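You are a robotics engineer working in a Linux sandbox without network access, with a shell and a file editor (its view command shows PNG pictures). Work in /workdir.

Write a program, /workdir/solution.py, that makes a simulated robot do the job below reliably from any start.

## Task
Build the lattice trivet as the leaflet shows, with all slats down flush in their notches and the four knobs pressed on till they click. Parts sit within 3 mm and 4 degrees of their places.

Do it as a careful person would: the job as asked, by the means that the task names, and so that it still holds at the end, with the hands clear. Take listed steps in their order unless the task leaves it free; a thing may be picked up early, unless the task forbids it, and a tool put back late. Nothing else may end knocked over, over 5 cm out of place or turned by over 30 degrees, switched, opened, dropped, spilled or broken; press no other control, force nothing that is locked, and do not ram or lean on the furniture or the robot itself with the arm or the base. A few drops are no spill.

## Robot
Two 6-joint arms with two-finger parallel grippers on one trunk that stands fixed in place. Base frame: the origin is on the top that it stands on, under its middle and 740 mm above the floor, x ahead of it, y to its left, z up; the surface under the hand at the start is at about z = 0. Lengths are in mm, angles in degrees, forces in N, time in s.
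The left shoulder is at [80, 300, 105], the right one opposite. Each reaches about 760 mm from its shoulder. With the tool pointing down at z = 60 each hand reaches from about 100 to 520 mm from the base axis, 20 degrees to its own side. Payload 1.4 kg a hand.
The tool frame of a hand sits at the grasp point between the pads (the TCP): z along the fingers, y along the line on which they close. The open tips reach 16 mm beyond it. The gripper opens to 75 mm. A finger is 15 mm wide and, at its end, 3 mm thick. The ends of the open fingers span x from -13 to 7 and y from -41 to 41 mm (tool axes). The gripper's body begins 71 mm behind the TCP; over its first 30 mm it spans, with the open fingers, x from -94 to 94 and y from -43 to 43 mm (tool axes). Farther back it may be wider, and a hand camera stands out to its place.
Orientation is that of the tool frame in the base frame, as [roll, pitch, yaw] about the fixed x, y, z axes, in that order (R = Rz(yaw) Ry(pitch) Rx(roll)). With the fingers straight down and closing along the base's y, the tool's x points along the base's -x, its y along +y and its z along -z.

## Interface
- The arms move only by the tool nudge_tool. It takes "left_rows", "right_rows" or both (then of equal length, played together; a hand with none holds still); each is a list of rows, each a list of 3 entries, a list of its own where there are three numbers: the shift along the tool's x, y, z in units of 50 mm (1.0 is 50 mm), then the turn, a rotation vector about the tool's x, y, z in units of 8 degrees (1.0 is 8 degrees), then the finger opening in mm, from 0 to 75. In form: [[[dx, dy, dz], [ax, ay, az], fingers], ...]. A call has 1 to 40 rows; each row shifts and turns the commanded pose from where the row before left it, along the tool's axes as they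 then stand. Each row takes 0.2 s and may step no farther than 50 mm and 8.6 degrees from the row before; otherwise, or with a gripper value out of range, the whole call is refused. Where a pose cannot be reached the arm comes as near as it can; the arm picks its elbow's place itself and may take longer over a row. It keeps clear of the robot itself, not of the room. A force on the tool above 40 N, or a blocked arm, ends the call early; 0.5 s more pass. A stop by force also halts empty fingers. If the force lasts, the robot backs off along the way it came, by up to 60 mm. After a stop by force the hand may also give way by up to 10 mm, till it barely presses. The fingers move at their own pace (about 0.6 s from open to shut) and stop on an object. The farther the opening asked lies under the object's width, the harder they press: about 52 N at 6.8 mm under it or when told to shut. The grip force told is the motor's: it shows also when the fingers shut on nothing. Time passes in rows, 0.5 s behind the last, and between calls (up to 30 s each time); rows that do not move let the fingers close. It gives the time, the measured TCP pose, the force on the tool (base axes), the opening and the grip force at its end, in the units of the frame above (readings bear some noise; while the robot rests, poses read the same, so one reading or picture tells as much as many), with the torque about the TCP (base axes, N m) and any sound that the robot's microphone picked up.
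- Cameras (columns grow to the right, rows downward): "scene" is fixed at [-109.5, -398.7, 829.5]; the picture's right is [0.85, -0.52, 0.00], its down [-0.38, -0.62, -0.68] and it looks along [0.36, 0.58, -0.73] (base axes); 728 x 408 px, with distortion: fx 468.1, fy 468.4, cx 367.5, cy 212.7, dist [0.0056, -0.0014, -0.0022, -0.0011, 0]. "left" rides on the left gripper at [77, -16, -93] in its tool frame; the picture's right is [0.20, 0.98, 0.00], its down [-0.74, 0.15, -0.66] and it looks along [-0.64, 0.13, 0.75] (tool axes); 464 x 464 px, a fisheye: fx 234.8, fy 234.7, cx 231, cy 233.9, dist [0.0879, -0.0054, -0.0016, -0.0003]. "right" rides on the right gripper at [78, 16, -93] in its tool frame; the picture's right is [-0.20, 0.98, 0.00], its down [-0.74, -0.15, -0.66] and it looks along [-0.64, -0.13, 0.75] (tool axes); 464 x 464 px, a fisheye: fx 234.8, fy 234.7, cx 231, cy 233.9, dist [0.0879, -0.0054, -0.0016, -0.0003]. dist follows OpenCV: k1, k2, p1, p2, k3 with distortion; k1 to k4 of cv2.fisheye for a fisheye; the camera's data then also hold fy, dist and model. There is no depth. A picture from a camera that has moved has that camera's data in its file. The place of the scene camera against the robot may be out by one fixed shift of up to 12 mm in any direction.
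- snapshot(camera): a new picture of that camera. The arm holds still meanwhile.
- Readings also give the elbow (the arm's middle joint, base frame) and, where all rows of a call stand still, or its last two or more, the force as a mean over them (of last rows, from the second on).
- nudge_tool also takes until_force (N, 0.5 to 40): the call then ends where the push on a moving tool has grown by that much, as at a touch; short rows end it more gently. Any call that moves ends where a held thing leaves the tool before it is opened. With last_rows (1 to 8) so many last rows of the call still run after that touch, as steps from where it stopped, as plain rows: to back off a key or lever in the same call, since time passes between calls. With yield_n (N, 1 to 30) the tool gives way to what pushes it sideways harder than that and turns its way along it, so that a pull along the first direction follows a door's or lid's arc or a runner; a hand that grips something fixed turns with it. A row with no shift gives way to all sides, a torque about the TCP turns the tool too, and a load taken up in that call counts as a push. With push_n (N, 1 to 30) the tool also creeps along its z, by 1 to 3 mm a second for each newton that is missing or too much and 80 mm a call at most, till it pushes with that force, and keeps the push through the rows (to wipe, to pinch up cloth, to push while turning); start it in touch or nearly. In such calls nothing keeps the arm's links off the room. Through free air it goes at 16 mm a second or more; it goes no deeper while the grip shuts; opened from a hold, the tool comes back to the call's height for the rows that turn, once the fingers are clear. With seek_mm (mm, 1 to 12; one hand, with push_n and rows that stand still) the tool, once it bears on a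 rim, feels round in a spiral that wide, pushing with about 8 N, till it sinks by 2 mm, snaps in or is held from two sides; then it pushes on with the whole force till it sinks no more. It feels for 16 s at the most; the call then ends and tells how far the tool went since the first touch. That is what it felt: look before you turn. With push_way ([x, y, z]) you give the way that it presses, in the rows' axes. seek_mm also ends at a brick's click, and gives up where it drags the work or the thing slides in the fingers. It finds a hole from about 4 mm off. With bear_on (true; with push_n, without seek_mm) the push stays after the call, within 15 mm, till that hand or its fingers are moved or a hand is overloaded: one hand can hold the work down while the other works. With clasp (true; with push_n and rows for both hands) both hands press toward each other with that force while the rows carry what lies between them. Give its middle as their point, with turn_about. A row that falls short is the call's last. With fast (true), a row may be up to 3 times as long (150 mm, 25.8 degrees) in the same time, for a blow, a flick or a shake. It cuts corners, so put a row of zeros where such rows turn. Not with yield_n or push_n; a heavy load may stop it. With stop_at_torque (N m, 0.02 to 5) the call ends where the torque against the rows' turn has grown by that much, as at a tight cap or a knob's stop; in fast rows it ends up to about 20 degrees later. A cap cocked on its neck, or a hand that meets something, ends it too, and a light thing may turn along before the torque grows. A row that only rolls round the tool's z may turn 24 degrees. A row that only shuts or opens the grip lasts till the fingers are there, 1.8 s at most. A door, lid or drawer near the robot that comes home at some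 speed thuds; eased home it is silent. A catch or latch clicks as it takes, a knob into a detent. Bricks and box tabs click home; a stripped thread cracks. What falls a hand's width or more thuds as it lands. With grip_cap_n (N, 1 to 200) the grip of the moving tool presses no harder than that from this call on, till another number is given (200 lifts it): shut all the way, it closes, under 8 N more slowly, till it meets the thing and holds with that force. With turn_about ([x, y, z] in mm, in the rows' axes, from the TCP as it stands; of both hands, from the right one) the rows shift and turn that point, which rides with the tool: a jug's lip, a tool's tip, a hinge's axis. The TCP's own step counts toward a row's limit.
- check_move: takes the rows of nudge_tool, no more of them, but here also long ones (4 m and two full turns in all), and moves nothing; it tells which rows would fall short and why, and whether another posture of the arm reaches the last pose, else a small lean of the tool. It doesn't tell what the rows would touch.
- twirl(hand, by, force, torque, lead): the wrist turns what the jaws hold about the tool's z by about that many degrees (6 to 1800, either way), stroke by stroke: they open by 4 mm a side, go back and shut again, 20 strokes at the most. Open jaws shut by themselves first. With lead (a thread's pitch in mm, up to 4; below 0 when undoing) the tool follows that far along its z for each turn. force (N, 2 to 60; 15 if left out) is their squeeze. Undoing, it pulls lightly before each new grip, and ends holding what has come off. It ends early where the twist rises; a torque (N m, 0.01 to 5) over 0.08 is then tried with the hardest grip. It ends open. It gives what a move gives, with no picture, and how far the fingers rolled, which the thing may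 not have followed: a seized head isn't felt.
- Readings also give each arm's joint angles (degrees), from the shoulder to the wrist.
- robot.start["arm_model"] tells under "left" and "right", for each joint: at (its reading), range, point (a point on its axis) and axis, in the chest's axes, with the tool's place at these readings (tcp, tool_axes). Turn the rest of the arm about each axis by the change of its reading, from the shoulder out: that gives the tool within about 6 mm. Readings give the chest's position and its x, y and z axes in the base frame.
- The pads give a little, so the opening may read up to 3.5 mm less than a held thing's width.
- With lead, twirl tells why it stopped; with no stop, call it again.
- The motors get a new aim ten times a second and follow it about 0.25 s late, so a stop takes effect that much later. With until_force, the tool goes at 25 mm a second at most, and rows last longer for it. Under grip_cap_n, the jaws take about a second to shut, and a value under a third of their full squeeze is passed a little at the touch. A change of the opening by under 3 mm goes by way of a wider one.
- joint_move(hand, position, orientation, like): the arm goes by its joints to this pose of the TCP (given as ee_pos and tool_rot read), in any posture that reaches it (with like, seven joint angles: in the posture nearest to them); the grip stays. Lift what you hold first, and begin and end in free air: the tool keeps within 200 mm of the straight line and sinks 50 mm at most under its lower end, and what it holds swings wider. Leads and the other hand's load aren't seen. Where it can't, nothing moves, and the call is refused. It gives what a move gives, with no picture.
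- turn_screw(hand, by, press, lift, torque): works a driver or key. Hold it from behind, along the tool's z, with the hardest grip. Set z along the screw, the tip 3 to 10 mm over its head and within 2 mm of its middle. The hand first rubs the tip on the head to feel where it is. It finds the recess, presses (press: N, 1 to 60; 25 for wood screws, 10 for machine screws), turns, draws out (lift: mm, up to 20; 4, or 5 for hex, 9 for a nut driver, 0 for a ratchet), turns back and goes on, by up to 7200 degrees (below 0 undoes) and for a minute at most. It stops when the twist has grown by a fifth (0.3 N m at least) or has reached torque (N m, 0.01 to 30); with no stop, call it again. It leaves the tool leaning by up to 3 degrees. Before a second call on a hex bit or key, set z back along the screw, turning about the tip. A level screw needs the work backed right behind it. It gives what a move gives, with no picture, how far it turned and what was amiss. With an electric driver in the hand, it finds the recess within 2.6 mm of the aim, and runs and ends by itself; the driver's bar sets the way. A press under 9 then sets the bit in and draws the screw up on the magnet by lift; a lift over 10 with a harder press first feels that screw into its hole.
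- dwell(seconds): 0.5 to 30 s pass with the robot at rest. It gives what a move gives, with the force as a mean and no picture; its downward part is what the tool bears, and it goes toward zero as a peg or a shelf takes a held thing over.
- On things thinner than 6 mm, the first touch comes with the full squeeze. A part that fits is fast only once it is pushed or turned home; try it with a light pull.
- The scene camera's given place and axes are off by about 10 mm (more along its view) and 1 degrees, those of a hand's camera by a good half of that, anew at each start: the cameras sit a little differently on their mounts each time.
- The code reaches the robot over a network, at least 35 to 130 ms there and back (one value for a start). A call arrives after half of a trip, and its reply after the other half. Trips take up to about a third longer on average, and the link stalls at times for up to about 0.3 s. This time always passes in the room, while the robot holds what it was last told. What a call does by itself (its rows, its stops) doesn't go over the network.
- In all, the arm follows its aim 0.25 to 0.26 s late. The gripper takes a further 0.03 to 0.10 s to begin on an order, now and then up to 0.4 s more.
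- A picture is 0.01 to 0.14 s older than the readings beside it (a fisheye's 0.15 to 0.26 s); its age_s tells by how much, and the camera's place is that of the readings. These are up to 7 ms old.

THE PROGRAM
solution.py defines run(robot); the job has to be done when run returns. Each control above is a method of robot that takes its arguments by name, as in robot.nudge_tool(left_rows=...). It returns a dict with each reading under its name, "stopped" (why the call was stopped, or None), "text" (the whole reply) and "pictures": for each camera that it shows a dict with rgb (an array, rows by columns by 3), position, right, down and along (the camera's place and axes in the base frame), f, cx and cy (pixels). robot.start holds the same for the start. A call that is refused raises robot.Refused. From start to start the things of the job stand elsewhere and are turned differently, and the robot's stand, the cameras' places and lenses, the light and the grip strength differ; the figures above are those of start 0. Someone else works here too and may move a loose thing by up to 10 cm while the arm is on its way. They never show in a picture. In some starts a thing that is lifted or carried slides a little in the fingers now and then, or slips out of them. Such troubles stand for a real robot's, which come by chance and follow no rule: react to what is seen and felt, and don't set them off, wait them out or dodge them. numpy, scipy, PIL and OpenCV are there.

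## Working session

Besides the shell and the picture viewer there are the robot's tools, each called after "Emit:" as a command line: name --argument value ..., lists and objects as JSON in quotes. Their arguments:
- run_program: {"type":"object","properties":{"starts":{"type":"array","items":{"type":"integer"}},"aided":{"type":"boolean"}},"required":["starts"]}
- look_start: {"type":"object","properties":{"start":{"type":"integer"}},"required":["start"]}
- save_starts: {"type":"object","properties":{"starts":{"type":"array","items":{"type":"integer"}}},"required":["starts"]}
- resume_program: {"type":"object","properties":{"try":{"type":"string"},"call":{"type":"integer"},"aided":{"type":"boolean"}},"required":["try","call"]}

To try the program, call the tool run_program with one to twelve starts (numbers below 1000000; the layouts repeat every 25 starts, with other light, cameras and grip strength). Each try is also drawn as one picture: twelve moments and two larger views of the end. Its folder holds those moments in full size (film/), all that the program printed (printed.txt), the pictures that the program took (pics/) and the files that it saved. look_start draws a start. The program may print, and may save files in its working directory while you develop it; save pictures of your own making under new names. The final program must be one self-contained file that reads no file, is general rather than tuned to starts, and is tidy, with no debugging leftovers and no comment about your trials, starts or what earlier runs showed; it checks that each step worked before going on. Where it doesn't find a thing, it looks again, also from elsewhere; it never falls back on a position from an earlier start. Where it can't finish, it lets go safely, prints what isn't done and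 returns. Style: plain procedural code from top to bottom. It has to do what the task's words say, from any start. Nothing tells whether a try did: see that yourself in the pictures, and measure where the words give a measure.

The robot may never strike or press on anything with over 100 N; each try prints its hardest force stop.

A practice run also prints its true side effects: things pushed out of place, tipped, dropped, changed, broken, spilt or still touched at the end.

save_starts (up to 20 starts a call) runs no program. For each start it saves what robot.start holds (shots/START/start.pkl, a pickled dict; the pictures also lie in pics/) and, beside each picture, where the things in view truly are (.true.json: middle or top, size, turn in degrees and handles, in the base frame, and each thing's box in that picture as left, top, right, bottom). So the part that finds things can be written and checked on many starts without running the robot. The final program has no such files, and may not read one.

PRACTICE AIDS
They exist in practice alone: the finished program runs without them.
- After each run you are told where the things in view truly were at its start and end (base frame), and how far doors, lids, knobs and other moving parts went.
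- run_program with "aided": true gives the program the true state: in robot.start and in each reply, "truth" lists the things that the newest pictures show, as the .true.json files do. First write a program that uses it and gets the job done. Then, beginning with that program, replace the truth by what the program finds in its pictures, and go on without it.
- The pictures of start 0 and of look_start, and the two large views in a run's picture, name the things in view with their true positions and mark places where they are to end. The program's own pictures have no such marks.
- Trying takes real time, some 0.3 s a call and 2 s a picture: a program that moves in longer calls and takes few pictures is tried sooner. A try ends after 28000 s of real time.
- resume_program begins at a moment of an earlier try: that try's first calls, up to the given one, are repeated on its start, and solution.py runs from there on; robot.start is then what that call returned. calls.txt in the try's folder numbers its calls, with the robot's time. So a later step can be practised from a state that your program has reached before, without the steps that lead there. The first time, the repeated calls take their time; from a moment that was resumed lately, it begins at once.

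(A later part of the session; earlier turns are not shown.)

```bash
cd /workdir; ls; ls dev; wc -l dev/p*.py
```

```text
dev
dev_v1
pics
runs
shots
solution.py
start0
X0.pkl
a.png
a0.png
a22.png
a5.png
b.png
base0.py
base1.py
build.py
cal.pkl
cal2.pkl
dbg.py
ed.py
env.py
fake.py
fit0.pkl
lay.pkl
lay.py
mont.py
o1.txt
o2.txt
p1_geom.py
p2_arm.py
p3_see.py
p4_move.py
p5_find.py
p6_plan.py
p7_steps.py
p8_run.py
plot.py
rl.py
show.py
t1.py
t10.py
t11.py
t12.py
t13.py
t14.py
t15.py
t16.py
t17.py
t18.py
t19.py
t2.py
t20.py
t21.py
t22.py
t23.py
t24.py
t3.py
t4.py
t5.py
t6.py
t7.py
t8.py
t9.py
tour0.pkl
tour22.pkl
tour5.pkl
v0.py
x_none.py
x_one.py
x_scan.py
x_survey.py
   83 dev/p1_geom.py
  121 dev/p2_arm.py
  251 dev/p3_see.py
   96 dev/p4_move.py
  259 dev/p5_find.py
  231 dev/p6_plan.py
  335 dev/p7_steps.py
   74 dev/p8_run.py
   17 dev/plot.py
 1467 total
```

```bash
cd /workdir; cat dev/p1_geom.py dev/p2_arm.py dev/p3_see.py
```

```text
"""Builds the lattice trivet: four long slats, three pale and two red short slats, four corner knobs.

Lengths are in mm and angles in degrees. A pose is a 4 x 4 matrix; most helpers also take stacks of them.
A slat's own x runs along it, and the origin of every part lies under its middle.
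"""
from contextlib import suppress
from functools import cache
from itertools import islice, pairwise, permutations

import cv2
import numpy as np
from numpy.linalg import inv, norm
from scipy.optimize import least_squares
from scipy.spatial.transform import Rotation

FRAME_LENGTH, FRAME_WIDTH, RAIL_WIDTH, RAIL_HEIGHT = 250, 200, 18, 28
SLAT_WIDTH, SLAT_HEIGHT, NOTCH_WIDTH, CHAMFER = 12, 20, 12.8, 1.2
SEAT_HEIGHT, PIN_HEIGHT, KNOB_RADIUS = 8, 8, 11
LONG_SLOTS = np.array([-54., -18, 18, 54])
SHORT_SLOTS = np.array([-76., -38, 0, 38, 76])
PINS = np.array([[114., 91], [114, -91], [-114, -91], [-114, 91]])
END_RAIL, SIDE_RAIL = (FRAME_LENGTH - RAIL_WIDTH) / 2, (FRAME_WIDTH - RAIL_WIDTH) / 2
LENGTH = {'long': 250, 'pale': 200, 'red': 200, 'knob': 22}
COUNT = {'long': 4, 'pale': 3, 'red': 2, 'knob': 4}
LEAFLET_WIDTH, LEAFLET_HEIGHT, LEAFLET_LEAN = 420, 297, 27


class Trouble(Exception):
    """A step did not work out."""


class Lost(Trouble):
    """A thing is not where it was seen last."""


# ---------------------------------------------------------------- poses

def pose(shift=(0, 0, 0), turn=(0, 0, 0)):
    """The pose with this place and this rotation vector."""
    shift, turn = np.asarray(shift, float), np.asarray(turn, float)
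    T = np.zeros(np.broadcast_shapes(shift.shape, turn.shape)[:-1] + (4, 4))
    matrices = Rotation.from_rotvec(np.radians(turn.reshape(-1, 3))).as_matrix()
    T[..., :3, :3] = matrices.reshape(turn.shape[:-1] + (3, 3))
    T[..., :3, 3] = shift
    T[..., 3, 3] = 1
    return T


def pose_of_axes(position, axes):
    return pose(position, np.degrees(Rotation.from_matrix(np.transpose(axes)).as_rotvec()))


def level(x, y, yaw, z=0):
    return pose([x, y, z], [0, 0, yaw])


def yaw_of(T):
    return np.degrees(np.arctan2(T[..., 1, 0], T[..., 0, 0]))


def wrap(angle, period=360):
    return (angle + period / 2) % period - period / 2


def apply(T, points):
    return np.asarray(points, float) @ np.swapaxes(T[..., :3, :3], -1, -2) + T[..., None, :3, 3]


def gap(A, B=np.eye(4)):
    """The shift and the rotation vector that lead from pose B to pose A."""
    turn = A[..., :3, :3] @ np.swapaxes(B[..., :3, :3], -1, -2)
    vector = Rotation.from_matrix(turn.reshape(-1, 3, 3)).as_rotvec().reshape(turn.shape[:-1])
    return np.concatenate([A[..., :3, 3] - B[..., :3, 3], np.degrees(vector)], -1)


def grid(*axes):
    return np.stack(np.meshgrid(*axes, indexing='ij'), -1).reshape(-1, len(axes)).astype(float)


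DOWN = pose(turn=[0, 180, 0])
HALF_TURN = pose(turn=[0, 0, 180])


# ---------------------------------------------------------------- arm model

JOINTS = [0, 1, 3, 4, 5, 6]
HOME = np.array([0., 0, 90, 0, 90, 0])
FOLDED = np.array([0., -30, 75, 80, 90, 0])
TIP = 16
FINGER_Z = np.array([16., 8, -4, -12, -25, -50])
FINGER_THICKNESS = np.array([2.5, 4.1, 6.1, 7.8, 13.2, 23.6])
FINGER_FRONT = 7
FINGER_BACK = np.array([-3.9, -11.4, -21, -26, -35, -55])
CAMERA_PLACE = {'left': [77, -16, -93], 'right': [77, 16, -93]}
BASE_PLATE = np.array([[-38, -100, 0], [38, 100, 20]])


def make_arm(robot, name):
    """The arm's model, restated for the posture HOME, in which all its axes lie along those of the base."""
    start = robot.start
    model, chest = start['arm_model'][name], np.array(start['chest position'])
    given = {'home': np.array(model['at'])[JOINTS], 'point': np.array(model['point'])[JOINTS] + chest,
             'axis': np.array(model['axis'])[JOINTS], 'tool': pose_of_axes(model['tcp'] + chest, model['tool_axes'])}
    moves = links(given, HOME)
    points, tool = apply(moves, given['point'][:, None])[:, 0], tool_pose(given, HOME)
    points[:, 1] = tool[1, 3] = points[0, 1]
    points[5, 2] = points[3, 2]
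    arm = {'robot': robot, 'name': name, 'home': HOME, 'range': np.array(model['range'])[JOINTS], 'point': points,
           'axis': np.round(moves[:, :3, :3] @ given['axis'][..., None])[..., 0], 'tool': pose(tool[:3, 3], [0, 90, 0]),
           'errors': np.zeros(9), 'lag': np.array([[.5, .7, .9, .7, .7, .7]] * 2),
           'known': False, 'tours': 0, 'opening': 75, 'load': None}
    take_reading(arm, start)
    arm['aim'] = arm['read']
    arm['goal'] = arm['q']
    arm['camera'] = arm['given camera'] = inv(arm['read']) @ given_camera(start['pictures'][name])
    return arm


def given_camera(picture):
    return pose_of_axes(picture['position'], [picture['right'], picture['down'], picture['along']])


def links(arm, q):
    """How each link has moved from the posture in which the model is given."""
    moves = pose(arm['point'], (q - arm['home'])[..., None] * arm['axis']) @ pose(-arm['point'])
    for i in range(1, 6):
        moves[..., i, :, :] = moves[..., i - 1, :, :] @ moves[..., i, :, :]
    return moves


def tool_pose(arm, q):
    return links(arm, q)[..., 5, :, :] @ arm['tool']


def jacobian(arm, q):
    """How the tool shifts and turns for a degree of each joint."""
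    moves = links(arm, q)
    tcp = (moves[..., 5, :, :] @ arm['tool'])[..., None, :3, 3]
    axes = (moves[..., :3, :3] @ arm['axis'][..., None])[..., 0]
    points = apply(moves, arm['point'][:, None])[..., 0, :]
    return np.swapaxes(np.concatenate([np.radians(np.cross(axes, tcp - points)), axes], -1), -1, -2)


def bearing(arm, point):
    offset = point[..., :2] - arm['point'][0, :2]
    return np.degrees(np.arctan2(offset[..., 1], offset[..., 0]))


def distance(arm, point):
    return norm(point[..., :2] - arm['point'][0, :2], axis=-1)


def solve(arm, T):
    """The joint angles for tool pose T, and by how many degrees they keep off their ends (below 0: out of reach).

    Points in the arm's upright plane are complex numbers: outwards and upwards.
    """
    foot, shoulder, elbow, bend = arm['point'][:4] @ [1, 0, 1j]
    upper, fore, hand = elbow - shoulder, bend - elbow, arm['point'][4, 0] - bend.real
    moved = T @ inv(arm['tool'])
    wrist = apply(moved, arm['point'][3:4] + [hand, 0, 0])[..., 0, :]
    azimuth = bearing(arm, wrist)
    M = (pose(turn=-azimuth[..., None] * [0, 0, 1]) @ moved)[..., :3, :3]
    pitch, yaw = np.arctan2(-M[..., 2, 0], M[..., 0, 0]), np.arcsin(M[..., 1, 0].clip(-1, 1))
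    span = foot.real + distance(arm, wrist) + 1j * wrist[..., 2] - hand * np.exp(-1j * pitch) - shoulder
    fold = np.arccos(np.clip((abs(span) ** 2 - abs(upper) ** 2 - abs(fore) ** 2) / 2 / abs(upper * fore), -1, 1))
    fold = fold - np.angle(upper / fore)
    lift = np.angle((upper + fore * np.exp(-1j * fold)) / span)
    turns = [np.radians(azimuth), lift, fold, pitch - lift - fold, yaw, np.arctan2(-M[..., 1, 2], M[..., 1, 1])]
    q = HOME + wrap(np.degrees(np.stack(turns, -1))) * arm['axis'].sum(1)
    spare = np.minimum(q - arm['range'][:, 0], arm['range'][:, 1] - q).min(-1)
    return q, np.minimum(spare, (abs(upper) + abs(fore) - abs(span)) / 2)


def joint_errors(arm, q, errors=None):
    """True minus read joint angles: a fixed offset each, and sag that grows with the lever."""
    errors = arm['errors'] if errors is None else errors
    lever = jacobian(arm, q)[..., 2, :] / 5
    return errors[:6] + np.r_[0, errors[6:], 0, 0] * lever


def take_reading(arm, reply):
    name = arm['name']
    turn = Rotation.from_euler('xyz', reply[name + '_tool_rot'], degrees=True)
    arm['read'] = pose(reply[name + '_ee_pos'], np.degrees(turn.as_rotvec()))
    arm['read q'] = solve(arm, arm['read'])[0]
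    arm['q'] = arm['read q'] + joint_errors(arm, arm['read q'])
    arm['pose'] = tool_pose(arm, arm['q'])
    arm['width'] = reply[name + '_grip_width']


def motor_angles(arm, q):
    return q - joint_errors(arm, q - joint_errors(arm, q))


def polar_pose(arm, azimuth, radius, height, roll=0, lean=0):
    """A tool pose given from the arm's own axis; a lean points the fingers outwards."""
    azimuth, radius, height, roll, lean = np.broadcast_arrays(azimuth, radius, height, roll, lean)
    nil = 0 * azimuth
    return (pose(arm['point'][0] * [1, 1, 0], np.stack([nil, nil, azimuth], -1))
            @ pose(np.stack([radius, nil, height], -1), np.stack([nil, -lean, nil], -1))
            @ pose(turn=np.stack([nil, nil, roll], -1)) @ DOWN)


# ---------------------------------------------------------------- shapes

def notched_bar(length, width, height, notches, floor):
    """Edges and solid boxes (low corner, high corner) of a bar along x whose notches open upwards."""
    half, lip = NOTCH_WIDTH / 2, height - CHAMFER
    outline = [(-length / 2, 0), (-length / 2, height)]
    for x in notches:
        outline += [(x - half - CHAMFER, height), (x - half, lip), (x - half, floor),
                    (x + half, floor), (x + half, lip), (x + half + CHAMFER, height)]
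    outline += [(length / 2, height), (length / 2, 0)]
    edges = []
    for (x0, z0), (x1, z1) in zip(outline, outline[1:] + outline[:1]):
        edges += [[[x0, y, z0], [x1, y, z1]] for y in (-width / 2, width / 2)]
        edges += [[[x0, -width / 2, z0], [x0, width / 2, z0]]] * (z0 != lip)
    teeth = zip([-length / 2, *(notches + half)], [*(notches - half), length / 2])
    boxes = [[[a, -width / 2, 0], [b, width / 2, height]] for a, b in teeth]
    return {'edges': np.array(edges), 'boxes': np.array(boxes + [[[-length / 2, -width / 2, 0], [length / 2, width / 2, floor]]])}


def placed(shape, T):
    """The shape at pose T, which turns it by right angles only."""
    return {'edges': apply(T, shape['edges']), 'boxes': np.sort(apply(T, shape['boxes']), axis=1)}


def joined(shapes):
    return {key: np.concatenate([shape[key] for shape in shapes]) for key in ('edges', 'boxes')}


def frame_shape():
    side = notched_bar(FRAME_LENGTH, RAIL_WIDTH, RAIL_HEIGHT, SHORT_SLOTS, SEAT_HEIGHT)
    end = notched_bar(FRAME_WIDTH - 2 * RAIL_WIDTH, RAIL_WIDTH, RAIL_HEIGHT, LONG_SLOTS, SEAT_HEIGHT)
    return joined([placed(side, level(0, y, 0)) for y in (SIDE_RAIL, -SIDE_RAIL)]
                  + [placed(end, level(x, 0, 90)) for x in (END_RAIL, -END_RAIL)])


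def finger_lines(opening, side):
    """The front outer edge and the back inner edge of a finger, in the tool's axes."""
    front = np.column_stack([0 * FINGER_Z + FINGER_FRONT, side * (opening / 2 + FINGER_THICKNESS), FINGER_Z])
    return front, np.column_stack([FINGER_BACK, 0 * FINGER_Z + side * opening / 2, FINGER_Z])


def finger_shape(opening):
    lines = [line for side in (-1, 1) for line in finger_lines(opening, side)]
    edges = [[a, b] for line in lines for a, b in zip(line[:4], line[1:5])]
    return {'edges': np.array(edges), 'boxes': np.zeros((0, 2, 3))}


FRAME = frame_shape()
SHORT_SLAT = placed(notched_bar(LENGTH['pale'], SLAT_WIDTH, SLAT_HEIGHT, LONG_SLOTS, SLAT_HEIGHT / 2),
                    pose([0, 0, SLAT_HEIGHT], [180, 0, 0]))
SHAPES = {'long': notched_bar(LENGTH['long'], SLAT_WIDTH, SLAT_HEIGHT, SHORT_SLOTS, SLAT_HEIGHT / 2),
          'pale': SHORT_SLAT, 'red': SHORT_SLAT}


def edge_points(edges, spacing):
    """Points along the edges, with the direction of the edge at each."""
    points, ways = [], []
    for a, b in edges:
        length = norm(b - a)
        count = int((length - 2) / spacing) + 1 if length > 3 else 0
        points += [a + (b - a) * (1 + (i + .5) / count * (length - 2)) / length for i in range(count)]
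        ways += [(b - a) / length] * count
    return np.array(points), np.array(ways)


def hidden(points, eye, boxes):
    sight = (eye - points + 1e-9)[:, None]
    a, b = (boxes[:, 0] + .15 - points[:, None]) / sight, (boxes[:, 1] - .15 - points[:, None]) / sight
    enter, leave = np.minimum(a, b).max(2), np.maximum(a, b).min(2)
    return ((leave > enter) & (leave > 0) & (enter < 1)).any(1)


# ---------------------------------------------------------------- pictures

# log(red / green) and log(blue / green) against those of the table, and the spread of the first
COLOURS = {'table': (0, 0, .07), 'knob': (.08, .25, .07), 'pale': (.23, -.1, .06),
           'frame': (.41, -.27, .08), 'long': (.37, .07, .08), 'red': (.82, -.02, .16)}
CHANNEL = {name: i for i, name in enumerate(COLOURS)}


def project(view, points):
    """Pixels of points given in the camera's axes."""
    k = view['dist']
    if view['model'] == 'fisheye':
        radius = norm(points[..., :2], axis=-1, keepdims=True) + 1e-9
        angle = np.minimum(np.arctan2(radius, points[..., 2:]), 1.6)
        flat = points[..., :2] / radius * angle * np.polyval([*k[3::-1], 1], angle ** 2)
    else:
        flat = points[..., :2] / np.maximum(points[..., 2:], 1)
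        square = np.minimum((flat ** 2).sum(-1, keepdims=True), 2)
        tangential = np.array([k[3], k[2]])
        flat = flat * (np.polyval([k[4], k[1], k[0], 1], square) + 2 * flat @ tangential[:, None]) + square * tangential
    return flat * [view['f'], view['fy']] + [view['cx'], view['cy']]


def look_up(image, pixels):
    flat = pixels.reshape(-1, 2).astype(np.float32)
    rows = np.resize(flat, (len(flat) // 1024 + 1, 1024, 2))
    values = cv2.remap(image, rows, None, cv2.INTER_LINEAR, borderValue=0).reshape((-1,) + image.shape[2:])
    return values[:len(flat)].reshape(pixels.shape[:-1] + image.shape[2:])


def blurred(image, sigma):
    return cv2.GaussianBlur(image.astype(np.float32), (0, 0), sigma)


def open_pixels(view, camera=None, opening=0):
    """1 where a picture shows the room, 0 at its rim and where it shows the camera's own hand."""
    mask = np.zeros(view['rgb'].shape[:2], np.uint8)
    mask[3:-3, 3:-3] = 1
    if camera is not None:
        rows, columns = np.indices(mask.shape)
        mask[np.hypot(columns - view['cx'], rows - view['cy']) > 1.1 * view['f']] = 0
        body = [[FINGER_FRONT, y * way, z] for z, way in ((-46, 1), (-250, -1)) for y in range(-90, 91, 10)]
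        outlines = [np.round(project(view, apply(inv(camera), body))).astype(np.int32)]
        for side in (-1, 1):
            corners = np.vstack([*finger_lines(opening, side), [[FINGER_FRONT, side * opening / 2, TIP]]])
            outlines.append(cv2.convexHull(np.round(project(view, apply(inv(camera), corners))).astype(np.int32)))
        for outline in outlines:
            cv2.fillPoly(mask, [outline], 0)
            cv2.polylines(mask, [outline], True, 0, 5)
    return mask.astype(np.float32)


def colour_classes(view):
    """For each pixel, how well it matches each of COLOURS, and how much brighter it is than the table."""
    light = np.log(blurred(view['rgb'], .6) + 4)
    hue = light[..., ::2] - light[..., 1:2]
    table = (view['open'] > 0) & (hue[..., 0] < .2) & (hue[..., 1] < -.1) & (light[..., 1] > 3.5)
    if table.sum() < 200:
        return np.zeros(hue.shape[:2] + (len(COLOURS),), np.float32), light[..., 1] * 0
    hue = hue - np.median(hue[table], 0)
    misses = [(((hue - middle) / [across, .1]) ** 2).sum(-1) / 2 for *middle, across in COLOURS.values()]
    match = np.exp(-np.stack(misses, -1)) * view['open'][..., None]
    return (match / (match.sum(-1, keepdims=True) + .02)).astype(np.float32), light[..., 1] - np.median(light[..., 1][table])


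def pixels_and_normals(view, T, points, ways):
    pixels = project(view, apply(T, points))
    along = project(view, apply(T, points + ways)) - pixels
    length = norm(along, axis=-1, keepdims=True) + 1e-9
    return pixels, along[..., ::-1] * [-1, 1] / length, length[..., 0]


def nearest_edges(image, pixels, normals, reach):
    """How far along each normal the best colour edge lies, and how strong it is."""
    offsets = np.arange(-reach - 1, reach + 1.01, .5)
    profile = look_up(image, pixels[:, None] + normals[:, None] * offsets[:, None])
    slope = norm(profile[:, 2:] - profile[:, :-2], axis=2)
    before, here, after = slope[:, :-2], slope[:, 1:-1], slope[:, 2:]
    offsets = offsets[2:-2]
    peaks = here * (here >= before) * (here >= after)
    best = np.arange(len(pixels)), np.argmax(peaks * np.exp(-(offsets / reach) ** 2), 1)
    fine = (before[best] - after[best]) / (before[best] - 2 * here[best] + after[best] - 1e-9)
    return offsets[best[1]] + np.clip(fine, -2, 2) / 4, peaks[best]


def fit_outline(view, outline, T, spread, reaches=(4, 3, 2, 1.5, 1.5)):
    """Draws an outline onto the picture's edges, starting at pose T in the camera's axes.

    outline(eye) gives the points that are in sight and their directions. spread tells how far the pose may be off
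    along and about its own axes. Returns the pose and how many points, and which share of them, lie on an edge.
    """
    image, change = blurred(view['rgb'], .6), np.zeros(6)
    for reach in reaches:
        now = T @ pose(change[:3], change[3:])
        points, ways = outline(inv(now)[:3, 3])
        pixels, normals, length = pixels_and_normals(view, now, points, ways)
        usable = (look_up(view['open'], pixels) > .99) & (length > .2)
        if usable.sum() < 8:
            return now, 0, 0
        points, pixels, normals = points[usable], pixels[usable], normals[usable]
        offsets, strength = nearest_edges(image, pixels, normals, reach)
        weights = np.clip((strength - 4) / 16, 0, 1)
        probes = change + np.eye(6) * .01
        moved = project(view, apply(T @ pose(probes[:, :3], probes[:, 3:]), points))
        J, step = ((moved - pixels) * normals).sum(-1).T / .01, np.zeros(6)
        prior = np.diag(1 / np.square(spread))
        for _ in range(6):
            trust = weights / (1 + ((J @ step - offsets) / (reach / 4)) ** 2)
            step = np.linalg.solve((J.T * trust) @ J + prior, (J.T * trust) @ offsets - prior @ change)
        change = change + step
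    hits = (abs(J @ step - offsets) < .7) & (weights > .1)
    return T @ pose(change[:3], change[3:]), hits.sum(), hits.mean()


def outline_of(shape, cover=None, spacing=2):
    """The outline of a shape for fit_outline; cover is a further shape that hides parts of it."""
    points, ways = edge_points(shape['edges'], spacing)
    boxes = joined([shape, cover])['boxes'] if cover else shape['boxes']

    @cache
    def in_sight(*eye):
        seen = ~hidden(points, np.array(eye), boxes)
        return points[seen], ways[seen]
    return lambda eye: in_sight(*np.round(eye / 2) * 2)


def ball_outline(eye):
    """The outline of a knob for fit_outline."""
    sight = eye - [0, 0, KNOB_RADIUS]
    ahead, sine = sight / norm(sight), KNOB_RADIUS / norm(sight)
    across = np.cross(ahead, [0, 1, 0]) / norm(np.cross(ahead, [0, 1, 0]))
    angles = np.linspace(0, 2 * np.pi, 72, endpoint=False)[:, None]
    spokes = np.cos(angles) * across + np.sin(angles) * np.cross(ahead, across)
    return KNOB_RADIUS * (spokes * np.sqrt(1 - sine ** 2) + ahead * sine + [0, 0, 1]), np.cross(ahead, spokes)


def part_outline(kind, cover=None):
    return ball_outline if kind == 'knob' else outline_of(SHAPES[kind], cover)


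def best_on_edges(view, outline, poses):
    """The one of these poses at which an outline lies best on the picture's edges."""
    points, ways = outline(inv(poses).mean(0)[:3, 3])
    shown = np.flatnonzero(look_up(view['open'], project(view, apply(poses.mean(0), points))) > .99)
    some = np.random.default_rng(0).permutation(shown)[:160]
    pixels, normals, _ = pixels_and_normals(view, poses, points[some], ways[some])
    image = blurred(np.log(view['rgb'] + 8.), 1)
    steps = norm(look_up(image, pixels + 1.5 * normals) - look_up(image, pixels - 1.5 * normals), axis=-1)
    return poses[np.argmax((np.sqrt(steps) * look_up(view['open'], pixels)).sum(1))]


def locate(view, outline, T, changes, spread):
    """fit_outline from T, or from one of these changes to it if that does clearly better."""
    other = best_on_edges(view, outline, T @ pose(changes[:, :3], changes[:, 3:]))
    first, second = fit_outline(view, outline, T, spread), fit_outline(view, outline, other, spread)
    return second if second[1] > 1.04 * first[1] else first


def search(score, spread, rounds=15, count=300):
    """The six numbers that score best, found by drawing ever closer around the best of each round."""
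    random = np.random.default_rng(0)
    mean, cover = np.zeros(6), np.diag(np.square(spread, dtype=float))
    for done in range(rounds):
        draws = random.multivariate_normal(mean, cover, count)
        best = draws[np.argsort(-score(draws, done / rounds))[:count // 10]]
        cover = .7 * (best - mean).T @ (best - mean) / len(best) + .3 * cover
        mean = best.mean(0)
    return mean


def camera_on_hand(arm, views):
    """Where the hand's camera truly sits, from the open fingers, which stay put while the room goes by."""
    view = dict(views[0], rgb=np.mean([view['rgb'] for view in views], 0))
    view['open'] = open_pixels(view)
    outline = outline_of(finger_shape(75), spacing=1)
    shifts = grid(np.arange(-20, 21, 1.3), np.arange(-13, 14, 1.3), np.arange(-22, 21, 2))
    T = best_on_edges(view, outline_of(finger_shape(75), spacing=4), inv(arm['given camera']) @ pose(shifts))
    T, _, share = fit_outline(view, outline, T, [5, 5, 5, .6, .6, .6], (3, 2, 2, 1.5, 1.5))
    return inv(T), share
```

```bash
cd /workdir; cat dev/p4_move.py dev/p5_find.py
```

```text
# ---------------------------------------------------------------- moving

def rows_for(arm, aims):
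    steps = gap(inv(np.concatenate([[arm['aim']], aims[:-1]])) @ aims).round(5)
    return [[list(step[:3] / 50), list(step[3:] / 8), float(arm['opening'])] for step in steps]


def send(arm, angles, **options):
    """Plays one row for each set of motor angles."""
    aims = tool_pose(arm, np.array(angles))
    rows = rows_for(arm, aims)
    for first in range(0, len(rows), 40):
        reply = arm['robot'].nudge_tool(**{arm['name'] + '_rows': rows[first:first + 40]}, **options)
        arm['aim'] = aims[first:first + 40][-1]
        take_reading(arm, reply)
        if reply['stopped']:
            arm['goal'] = arm['q']
            anchor(arm)
            raise Trouble('the move was stopped: %s' % reply['stopped'])
    return reply


def anchor(arm):
    """Rows are relative, so their errors add up: this ties the robot's aim to the arm's goal again."""
    angles = motor_angles(arm, arm['goal'])
    arm['aim'] = tool_pose(arm, angles)
    with suppress(arm['robot'].Refused):
        take_reading(arm, arm['robot'].joint_move(
            hand=arm['name'], position=list(arm['aim'][:3, 3]), like=list(np.insert(angles, 2, 0)),
            orientation=list(Rotation.from_matrix(arm['aim'][:3, :3]).as_euler('xyz', degrees=True))))


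def follow(arm, path, free=True):
    """Runs through true joint angles, leading each joint by the lag that its friction causes.

    A move through free air also teaches how large that lag is.
    """
    path = np.array(path)
    steps = np.diff(path, axis=0, prepend=[arm['goal']])
    way = np.clip(steps / .04, -1, 1)
    angles = motor_angles(arm, path)
    led = angles + way * np.where(way > 0, arm['lag'][0], arm['lag'][1])
    arm['goal'] = path[-1]
    reply = send(arm, [*led, led[-1], led[-1], led[-1], angles[-1]])
    if free:
        short = np.clip((angles[-1] - arm['read q']) * way[-1], -1, 1) * (abs(steps[-4:].sum(0)) > .6)
        arm['lag'] = np.clip(arm['lag'] + .35 * short * [way[-1] > 0, way[-1] < 0], -1, 2.5)
    return reply


def swing(arm, a, b):
    """Joint angles for the rows of a move from a to b by the joints, if possible with the height changing evenly."""
    poses = tool_pose(arm, np.linspace(a, b, 12))
    steps = gap(poses[1:], poses[:-1])
    count = int(11 * max(norm(steps[:, :3], axis=1).max() / 40, norm(steps[:, 3:], axis=1).max() / 7)) + 5
    pace = np.minimum(1, np.minimum(np.arange(1, count + 1) / 3, np.arange(count, 0, -1) / 5))
    parts = np.cumsum(pace) / pace.sum()
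    path = a + parts[:, None] * (b - a)
    between = tool_pose(arm, path)
    between[:, 2, 3] = np.interp(parts, [0, 1], poses[[0, -1], 2, 3])
    even, spare = solve(arm, between)
    return even if spare.min() >= 0 and abs(even - path).max() < 20 else path


def straight(arm, poses, pace=8):
    """Joint angles for the rows of straight moves through tool poses."""
    between = []
    for begin, end in pairwise(poses):
        way = gap(end, begin)
        parts = np.linspace(0, 1, int(max(norm(way[:3]) / pace, norm(way[3:]) / 3, 2)) + 2)[1:, None] * way
        between.append(pose(parts[:, :3] + begin[:3, 3], parts[:, 3:]) @ pose(turn=gap(begin)[3:]))
    path, spare = solve(arm, np.concatenate(between))
    if spare.min() < -1:
        raise Trouble('a pose is out of reach')
    return path


def move(arm, poses, pace=8, free=True):
    return follow(arm, straight(arm, [tool_pose(arm, arm['goal']), *poses], pace), free)


def run_up(arm, T):
    """Arrives at tool pose T from above with every joint sliding, which stick and slip spoil least."""
    path = straight(arm, [tool_pose(arm, arm['goal']), T], 12)
    q = path[-1]
    J = jacobian(arm, q)
    ways = grid([1], [1], *[[-1, 1]] * 4) * [1.1, 1.1 + 6 / abs(J[2, 1]), 1.1, 1.1, 1.1, 1.1]
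    moved = ways @ J.T
    way = ways[np.argmin(norm(moved[:, :2], axis=1) + 2 * norm(moved[:, 3:], axis=1) + moved[:, 2] / 2)]
    back = path - np.linspace(0, 1, len(path))[:, None].clip(.6) * way
    follow(arm, [*back, *np.linspace(q - way, q, 5)[1:]])


def set_fingers(arm, opening):
    arm['opening'] = opening
    send(arm, [motor_angles(arm, arm['goal'])] * 3)
# ---------------------------------------------------------------- finding things

CELL = 2.5
MAP = np.stack(np.meshgrid(np.arange(-100, 830, CELL), np.arange(-400, 800, CELL), 0, indexing='ij'), -1)[:, :, 0]
SHEET = pose(turn=[0, LEAFLET_LEAN, 0])
MAST_FOOT = np.array([[-50, -50, 0], [50, 50, 70]])
LEAFLET_BOX = np.array([[0, -LEAFLET_WIDTH / 2, 0], [120, LEAFLET_WIDTH / 2, LEAFLET_HEIGHT]])


def make_view(picture, arm=None):
    view = dict(picture, pose=given_camera(picture), arm=arm)
    if arm:
        view['opening'], view['read q'] = arm['width'], arm['read q']
    develop(view)
    return view


def develop(view):
    """Works out what depends on the calibration."""
    arm = view['arm']
    view['open'] = open_pixels(view, arm['camera'], view['opening']) if arm else open_pixels(view)
    view['classes'], view['bright'] = colour_classes(view)
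    if arm:
        view['pose'] = camera_pose(view, arm['errors'])


def camera_pose(view, errors):
    arm = view['arm']
    return tool_pose(arm, view['read q'] + joint_errors(arm, view['read q'], errors)) @ arm['camera']


def pixels_of(view, points):
    return project(view, apply(inv(view['pose']), points))


def find_leaflet(views):
    """The pose of the middle of the leaflet's lower edge, x pointing behind it: white inside its rim, not outside."""
    def rim(inset):
        half, top = LEAFLET_WIDTH / 2 - inset, LEAFLET_HEIGHT - inset
        return np.vstack([grid([0], np.linspace(-half, half, 9), [inset, top]),
                          grid([0], [-half, half], np.linspace(inset, top, 6)[1:-1])])

    def score(places, margin):
        points = apply(SHEET, np.vstack([rim(margin), rim(-margin)]))
        sunk = points[:, 2] < 0
        points[sunk] = points[sunk] * [0, 1, 0] - [margin, 0, 0]
        points = apply(pose(places * [1, 1, 0], places * [0, 0, 1]), points)
        total = 0
        for view, white in zip(views, whites):
            inner, outer = np.split(look_up(blurred(white, margin / 8), pixels_of(view, points)), 2, 1)
            total = total + (inner - outer).sum(1)
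        return total

    whites = [view['classes'][..., CHANNEL['knob']] * np.clip(view['bright'] * 4 + 1.2, 0, 1) for view in views]
    places = grid(np.arange(200, 760, 24), np.arange(-400, 700, 30), np.arange(-84, 85, 7))
    places = places[np.argsort(-score(places, 22))[:12]]
    places = (places[:, None] + grid(*[np.arange(-12, 13, 6)] * 2, np.arange(-4, 5, 2))).reshape(-1, 3)
    places = places[np.argmax(score(places, 10))] + grid(*[np.arange(-8, 9, 2)] * 2, np.arange(-3, 3.1, .75))
    return level(*places[np.argmax(score(places, 6))])


def add_to_map(cell, view, fresh=True):
    """Lays a view onto the map, which holds the colour classes as seen from above.

    A thing stands where its colour shows both low and high over the table. Steep views count most, and a fresh one
    outweighs the older ones.
    """
    eye = view['pose'][:3, 3]
    weight = np.clip((eye[2] - SLAT_HEIGHT / 2) / norm(eye - MAP, axis=-1), 0, 1) ** 4
    seen = weight > 2e-3
    points, to_sheet = MAP[seen], inv(cell['leaflet'] @ SHEET)
    pixels = pixels_of(view, points + [[[0, 0, 6]], [[0, 0, 14]]])
    robot = [MAST_FOOT] + [BASE_PLATE + cell[name]['point'][0] * [1, 1, 0] for name in ('left', 'right')]
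    clear = look_up(view['open'], pixels).min(0) > .99
    clear[clear] = ~(hidden(points[clear], eye, np.array(robot) + [[-6], [6]]) | hidden(
        apply(to_sheet, points[clear]), (to_sheet @ view['pose'])[:3, 3], LEAFLET_BOX[None] + [[-6], [6]]))
    seen[seen], pixels = clear, pixels[:, clear]
    both = look_up(view['classes'], pixels)
    both[..., CHANNEL['knob']] *= np.clip(look_up(view['bright'], pixels) * 2 + 2.4, 0, 1)
    classes = both.min(0)
    classes[:, CHANNEL['table']] = both[..., CHANNEL['table']].max(0)
    new, old = weight[seen][:, None], cell['weight'][seen]
    if fresh:
        old = np.minimum(old, np.maximum(.03, .4 - 2 * new))
    cell['map'][seen] = (old * cell['map'][seen] + new * classes) / (old + new)
    cell['weight'][seen] = old + new


def redraw_map(cell, views, keep):
    """Lays views onto the map; what it showed before keeps no more than this weight."""
    cell['weight'] = np.minimum(cell['weight'], keep)
    for view in views:
        add_to_map(cell, view, False)


def footprint(T, half_length, half_width):
    """The cells of the map inside a rectangle."""
    local = apply(inv(level(*T[:2, 3], yaw_of(T))), MAP)
    return (abs(local[..., 0]) < half_length) & (abs(local[..., 1]) < half_width)


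def best_matches(plane, template, size, yaws):
    """For each cell of a map, the best match of template(along, across) and its yaw."""
    offsets = np.arange(-(size // CELL), size // CELL + 1) * CELL
    x, y = np.meshgrid(offsets, offsets, indexing='ij')
    best, best_yaw = np.full(plane.shape, -1.), np.zeros(plane.shape)
    for yaw in yaws:
        c, s = np.cos(np.radians(yaw)), np.sin(np.radians(yaw))
        kernel = template(abs(c * x + s * y), abs(c * y - s * x))
        match = cv2.filter2D(plane, -1, kernel / kernel.clip(0).sum(), borderType=cv2.BORDER_REPLICATE)
        best_yaw[match > best] = yaw
        best = np.maximum(best, match)
    return best, best_yaw


def find_frame(cell):
    """Notes where the map shows the frame; of its two like ends, the one that was its front stays so."""
    def rails(along, across):
        outward = np.maximum(along - END_RAIL, across - SIDE_RAIL)
        return 1.5 * (abs(outward) < 10) - .5 * (abs(outward) < 28)

    before = 0 if cell['frame'] is None else yaw_of(cell['frame'])
    match, yaws = best_matches(cell['map'][..., CHANNEL['frame']], rails, 190, before + np.arange(-88, 90, 4))
    best = np.unravel_index(np.argmax(match), match.shape)
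    cell['frame'] = level(*MAP[best][:2], yaws[best])


def table_top(cell):
    """The cells of the map that lie well within the table's edges."""
    _, labels, stats, _ = cv2.connectedComponentsWithStats((cell['map'][..., CHANNEL['table']] > .7).astype(np.uint8))
    bare = (labels > 0) & (stats[labels, cv2.CC_STAT_AREA] > 1500)
    top = np.zeros(bare.shape, np.uint8)
    if bare.any():
        cv2.fillConvexPoly(top, cv2.convexHull(cv2.findNonZero(bare.astype(np.uint8))), 1)
    return cv2.erode(top, np.ones((13, 13))) > 0


def find_parts(cell, kind):
    """The loose parts of a kind that the map shows, the plainest first."""
    half = LENGTH[kind] / 2

    def slat(along, across):
        return 1.5 * (along < half) * (across < 6) - .5 * (along < half + 15) * (across < 16)

    def knob(along, across):
        return 1.15 * (np.hypot(along, across) < 9) - .15 * (np.hypot(along, across) < 30)

    plane = cell['map'][..., CHANNEL[kind]] - .3 * cell['map'][..., CHANNEL['table']]
    if kind == 'long':
        plane = plane + .5 * cell['map'][..., CHANNEL['frame']]
    plane[footprint(cell['frame'], FRAME_LENGTH / 2 + 3, FRAME_WIDTH / 2 + 3) | ~table_top(cell)] = -.3
    left, top, width, height = cv2.boundingRect((blurred(plane, 1) > .4).astype(np.uint8))
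    window = np.s_[max(top - 8, 0):top + height + 8, max(left - 8, 0):left + width + 8]
    match, yaws = np.zeros((2,) + plane.shape)
    search_for = (knob, 30, [0]) if kind == 'knob' else (slat, half + 20, np.arange(0, 180, 2.5))
    match[window], yaws[window] = best_matches(plane[window], *search_for)
    match[blurred(cell['map'][..., CHANNEL['table']], 35 / CELL) < .2] = 0
    for dud in cell['duds']:
        match[footprint(dud, 25, 15)] = 0
    parts = []
    while match.max() > .4 and len(parts) < COUNT[kind] + 2:
        best = np.unravel_index(np.argmax(match), match.shape)
        T = level(*MAP[best][:2], yaws[best])
        spine = apply(T, grid(np.linspace(-half, half, 20), [0], [0]))
        if all(np.mean(norm(spine[:, None] - part['spine'], axis=2).min(1) < 14) < .25 for part in parts):
            parts.append({'kind': kind, 'pose': T, 'match': match[best], 'spine': spine})
        match[footprint(T, half * .6 + 14, 16)] = 0
    return parts


def list_parts(cell):
    """Notes the loose parts that are left, of each kind no more than there can be."""
    cell['parts'] = []
    for kind, count in COUNT.items():
        count -= sum(built == kind for built, _ in cell['built'])
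        cell['parts'] += find_parts(cell, kind)[:count] if count else []


def fit_colour(view, kind, T, spread, pivot):
    """Moves a pose in the camera's axes, along and about the pivot's axes, until the thing covers its colour."""
    eye = inv(T)[:3, 3]
    if kind == 'knob':
        ball, ways = ball_outline(eye)
        rim = ball - [0, 0, KNOB_RADIUS]
        inside, outside = np.vstack([ball - rim * .15, ball - rim * .5]), ball + rim * .2
    else:
        boxes = (FRAME if kind == 'frame' else SHAPES[kind])['boxes']
        far, top = boxes[:, 1].max(0), boxes[:, 1, 2].max() - .5
        step = (4, 4) if kind == 'frame' else (2, 1.5)
        points = grid(*[np.arange(-far[i] - 14.3, far[i] + 15, step[i]) for i in (0, 1)], [top])
        covered = hidden(eye + (points - eye) * eye[2] / (eye[2] - top), eye, boxes)
        inside = points[((points[:, None] > boxes[:, 0]) & (points[:, None] < boxes[:, 1])).all(2).any(1)]
        outside = points[~covered & ((abs(points[:, :2]) > far[:2] - RAIL_WIDTH - 15).any(1))]
    points, weights = apply(inv(pivot) @ T, np.vstack([inside, outside])), np.r_[[1] * len(inside), [-.5] * len(outside)]
    colour = 2 * view['classes'][..., CHANNEL[kind]] - view['open']
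    planes = [blurred(colour, sigma) for sigma in (4, 2.5, 1.2)]
    some = np.random.default_rng(0).permutation(len(points))[:400]

    def score(draws, progress, picked=some):
        moved = apply(pivot @ pose(draws[:, :3], draws[:, 3:]), points[picked])
        return look_up(planes[int(progress * 3)], project(view, moved)) @ weights[picked]
    change = search(score, spread, count=35 * np.count_nonzero(spread))
    if kind in SHAPES:
        slid = change + np.outer(np.arange(-45, 46), [*pose(turn=change[3:])[:3, 0], 0, 0, 0])
        change = slid[np.argmax(score(slid, .9, np.s_[:]) - .002 * slid[:, 0] ** 2)]
    return pivot @ pose(change[:3], change[3:]) @ inv(pivot) @ T


def colour_share(view, kind, T):
    """Which share of a thing's top shows its colour, and which share of that top is in the picture."""
    if kind == 'knob':
        points = (ball_outline(inv(T)[:3, 3])[0] + [0, 0, KNOB_RADIUS]) / 2
    else:
        boxes = (FRAME if kind == 'frame' else SHAPES[kind])['boxes']
        tops = boxes[boxes[:, 1, 2] == boxes[:, 1, 2].max()]
        points = np.vstack([low + (high - low) * grid(np.linspace(.15, .85, max(3, int(high[0] - low[0]) // 6)), [.3, .7], [1])
                            for low, high in tops])
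    pixels = project(view, apply(T, points))
    seen = look_up(view['open'], pixels)
    return look_up(view['classes'][..., CHANNEL[kind]], pixels).sum() / (seen.sum() + 1e-6), seen.mean()


def measure(view, kind, T, rough, fine):
    """The pose of a loose part in a picture, or None if it isn't near T. rough and fine tell how far T may be off."""
    T = inv(view['pose']) @ T
    T, hits, share = fit_outline(view, part_outline(kind), fit_colour(view, kind, T, rough, T), fine)
    colour, seen = colour_share(view, kind, T)
    good = hits > 12 and share > .35 and colour > .4 and seen > .15
    return view['pose'] @ T if good else None


def trivet_shape(cell):
    return joined([FRAME] + [placed(SHAPES[kind], place) for kind, place in cell['built'] if kind != 'knob'])


def calibrate(cell, arm, views, doubt):
    """Fits the arm's joint errors to views of the resting frame, whose place is known within doubt, and gives that place."""
    seen, outline = [], outline_of(trivet_shape(cell), spacing=3)
    for view in views:
        T = inv(view['pose']) @ cell['frame']
        if look_up(view['open'], project(view, apply(T, FRAME['edges'][:, 0]))).mean() > .4:
            T = fit_colour(view, 'frame', T, [8, 8, 8, 3, 3, 3], np.eye(4))
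            T, hits, share = fit_outline(view, outline, T, [9, 9, 9, 3, 3, 3])
            if share > .45 and hits > 200:
                seen.append((view, T))
    if len(seen) < 2:
        raise Lost('the %s camera does not show the frame' % arm['name'])

    def misses(x):
        place = cell['frame'] @ level(*x[9:])
        gaps = [gap(camera_pose(view, x[:9]), place @ inv(T)) * [1, 1, 1, 3, 3, 3] for view, T in seen]
        return np.concatenate([*gaps, x[:9] / [1, 2, 2, 2, 2, 2, 1.5, 1.5, 1.5], x[9:] / doubt])
    best = least_squares(misses, np.r_[arm['errors'], 0, 0, 0], loss='soft_l1', f_scale=2)
    angles = motor_angles(arm, arm['goal'])
    arm['errors'] = best.x[:9]
    arm['goal'] = angles + joint_errors(arm, angles)
    for view in views:
        view['pose'] = camera_pose(view, arm['errors'])
    return cell['frame'] @ level(*best.x[9:])
```

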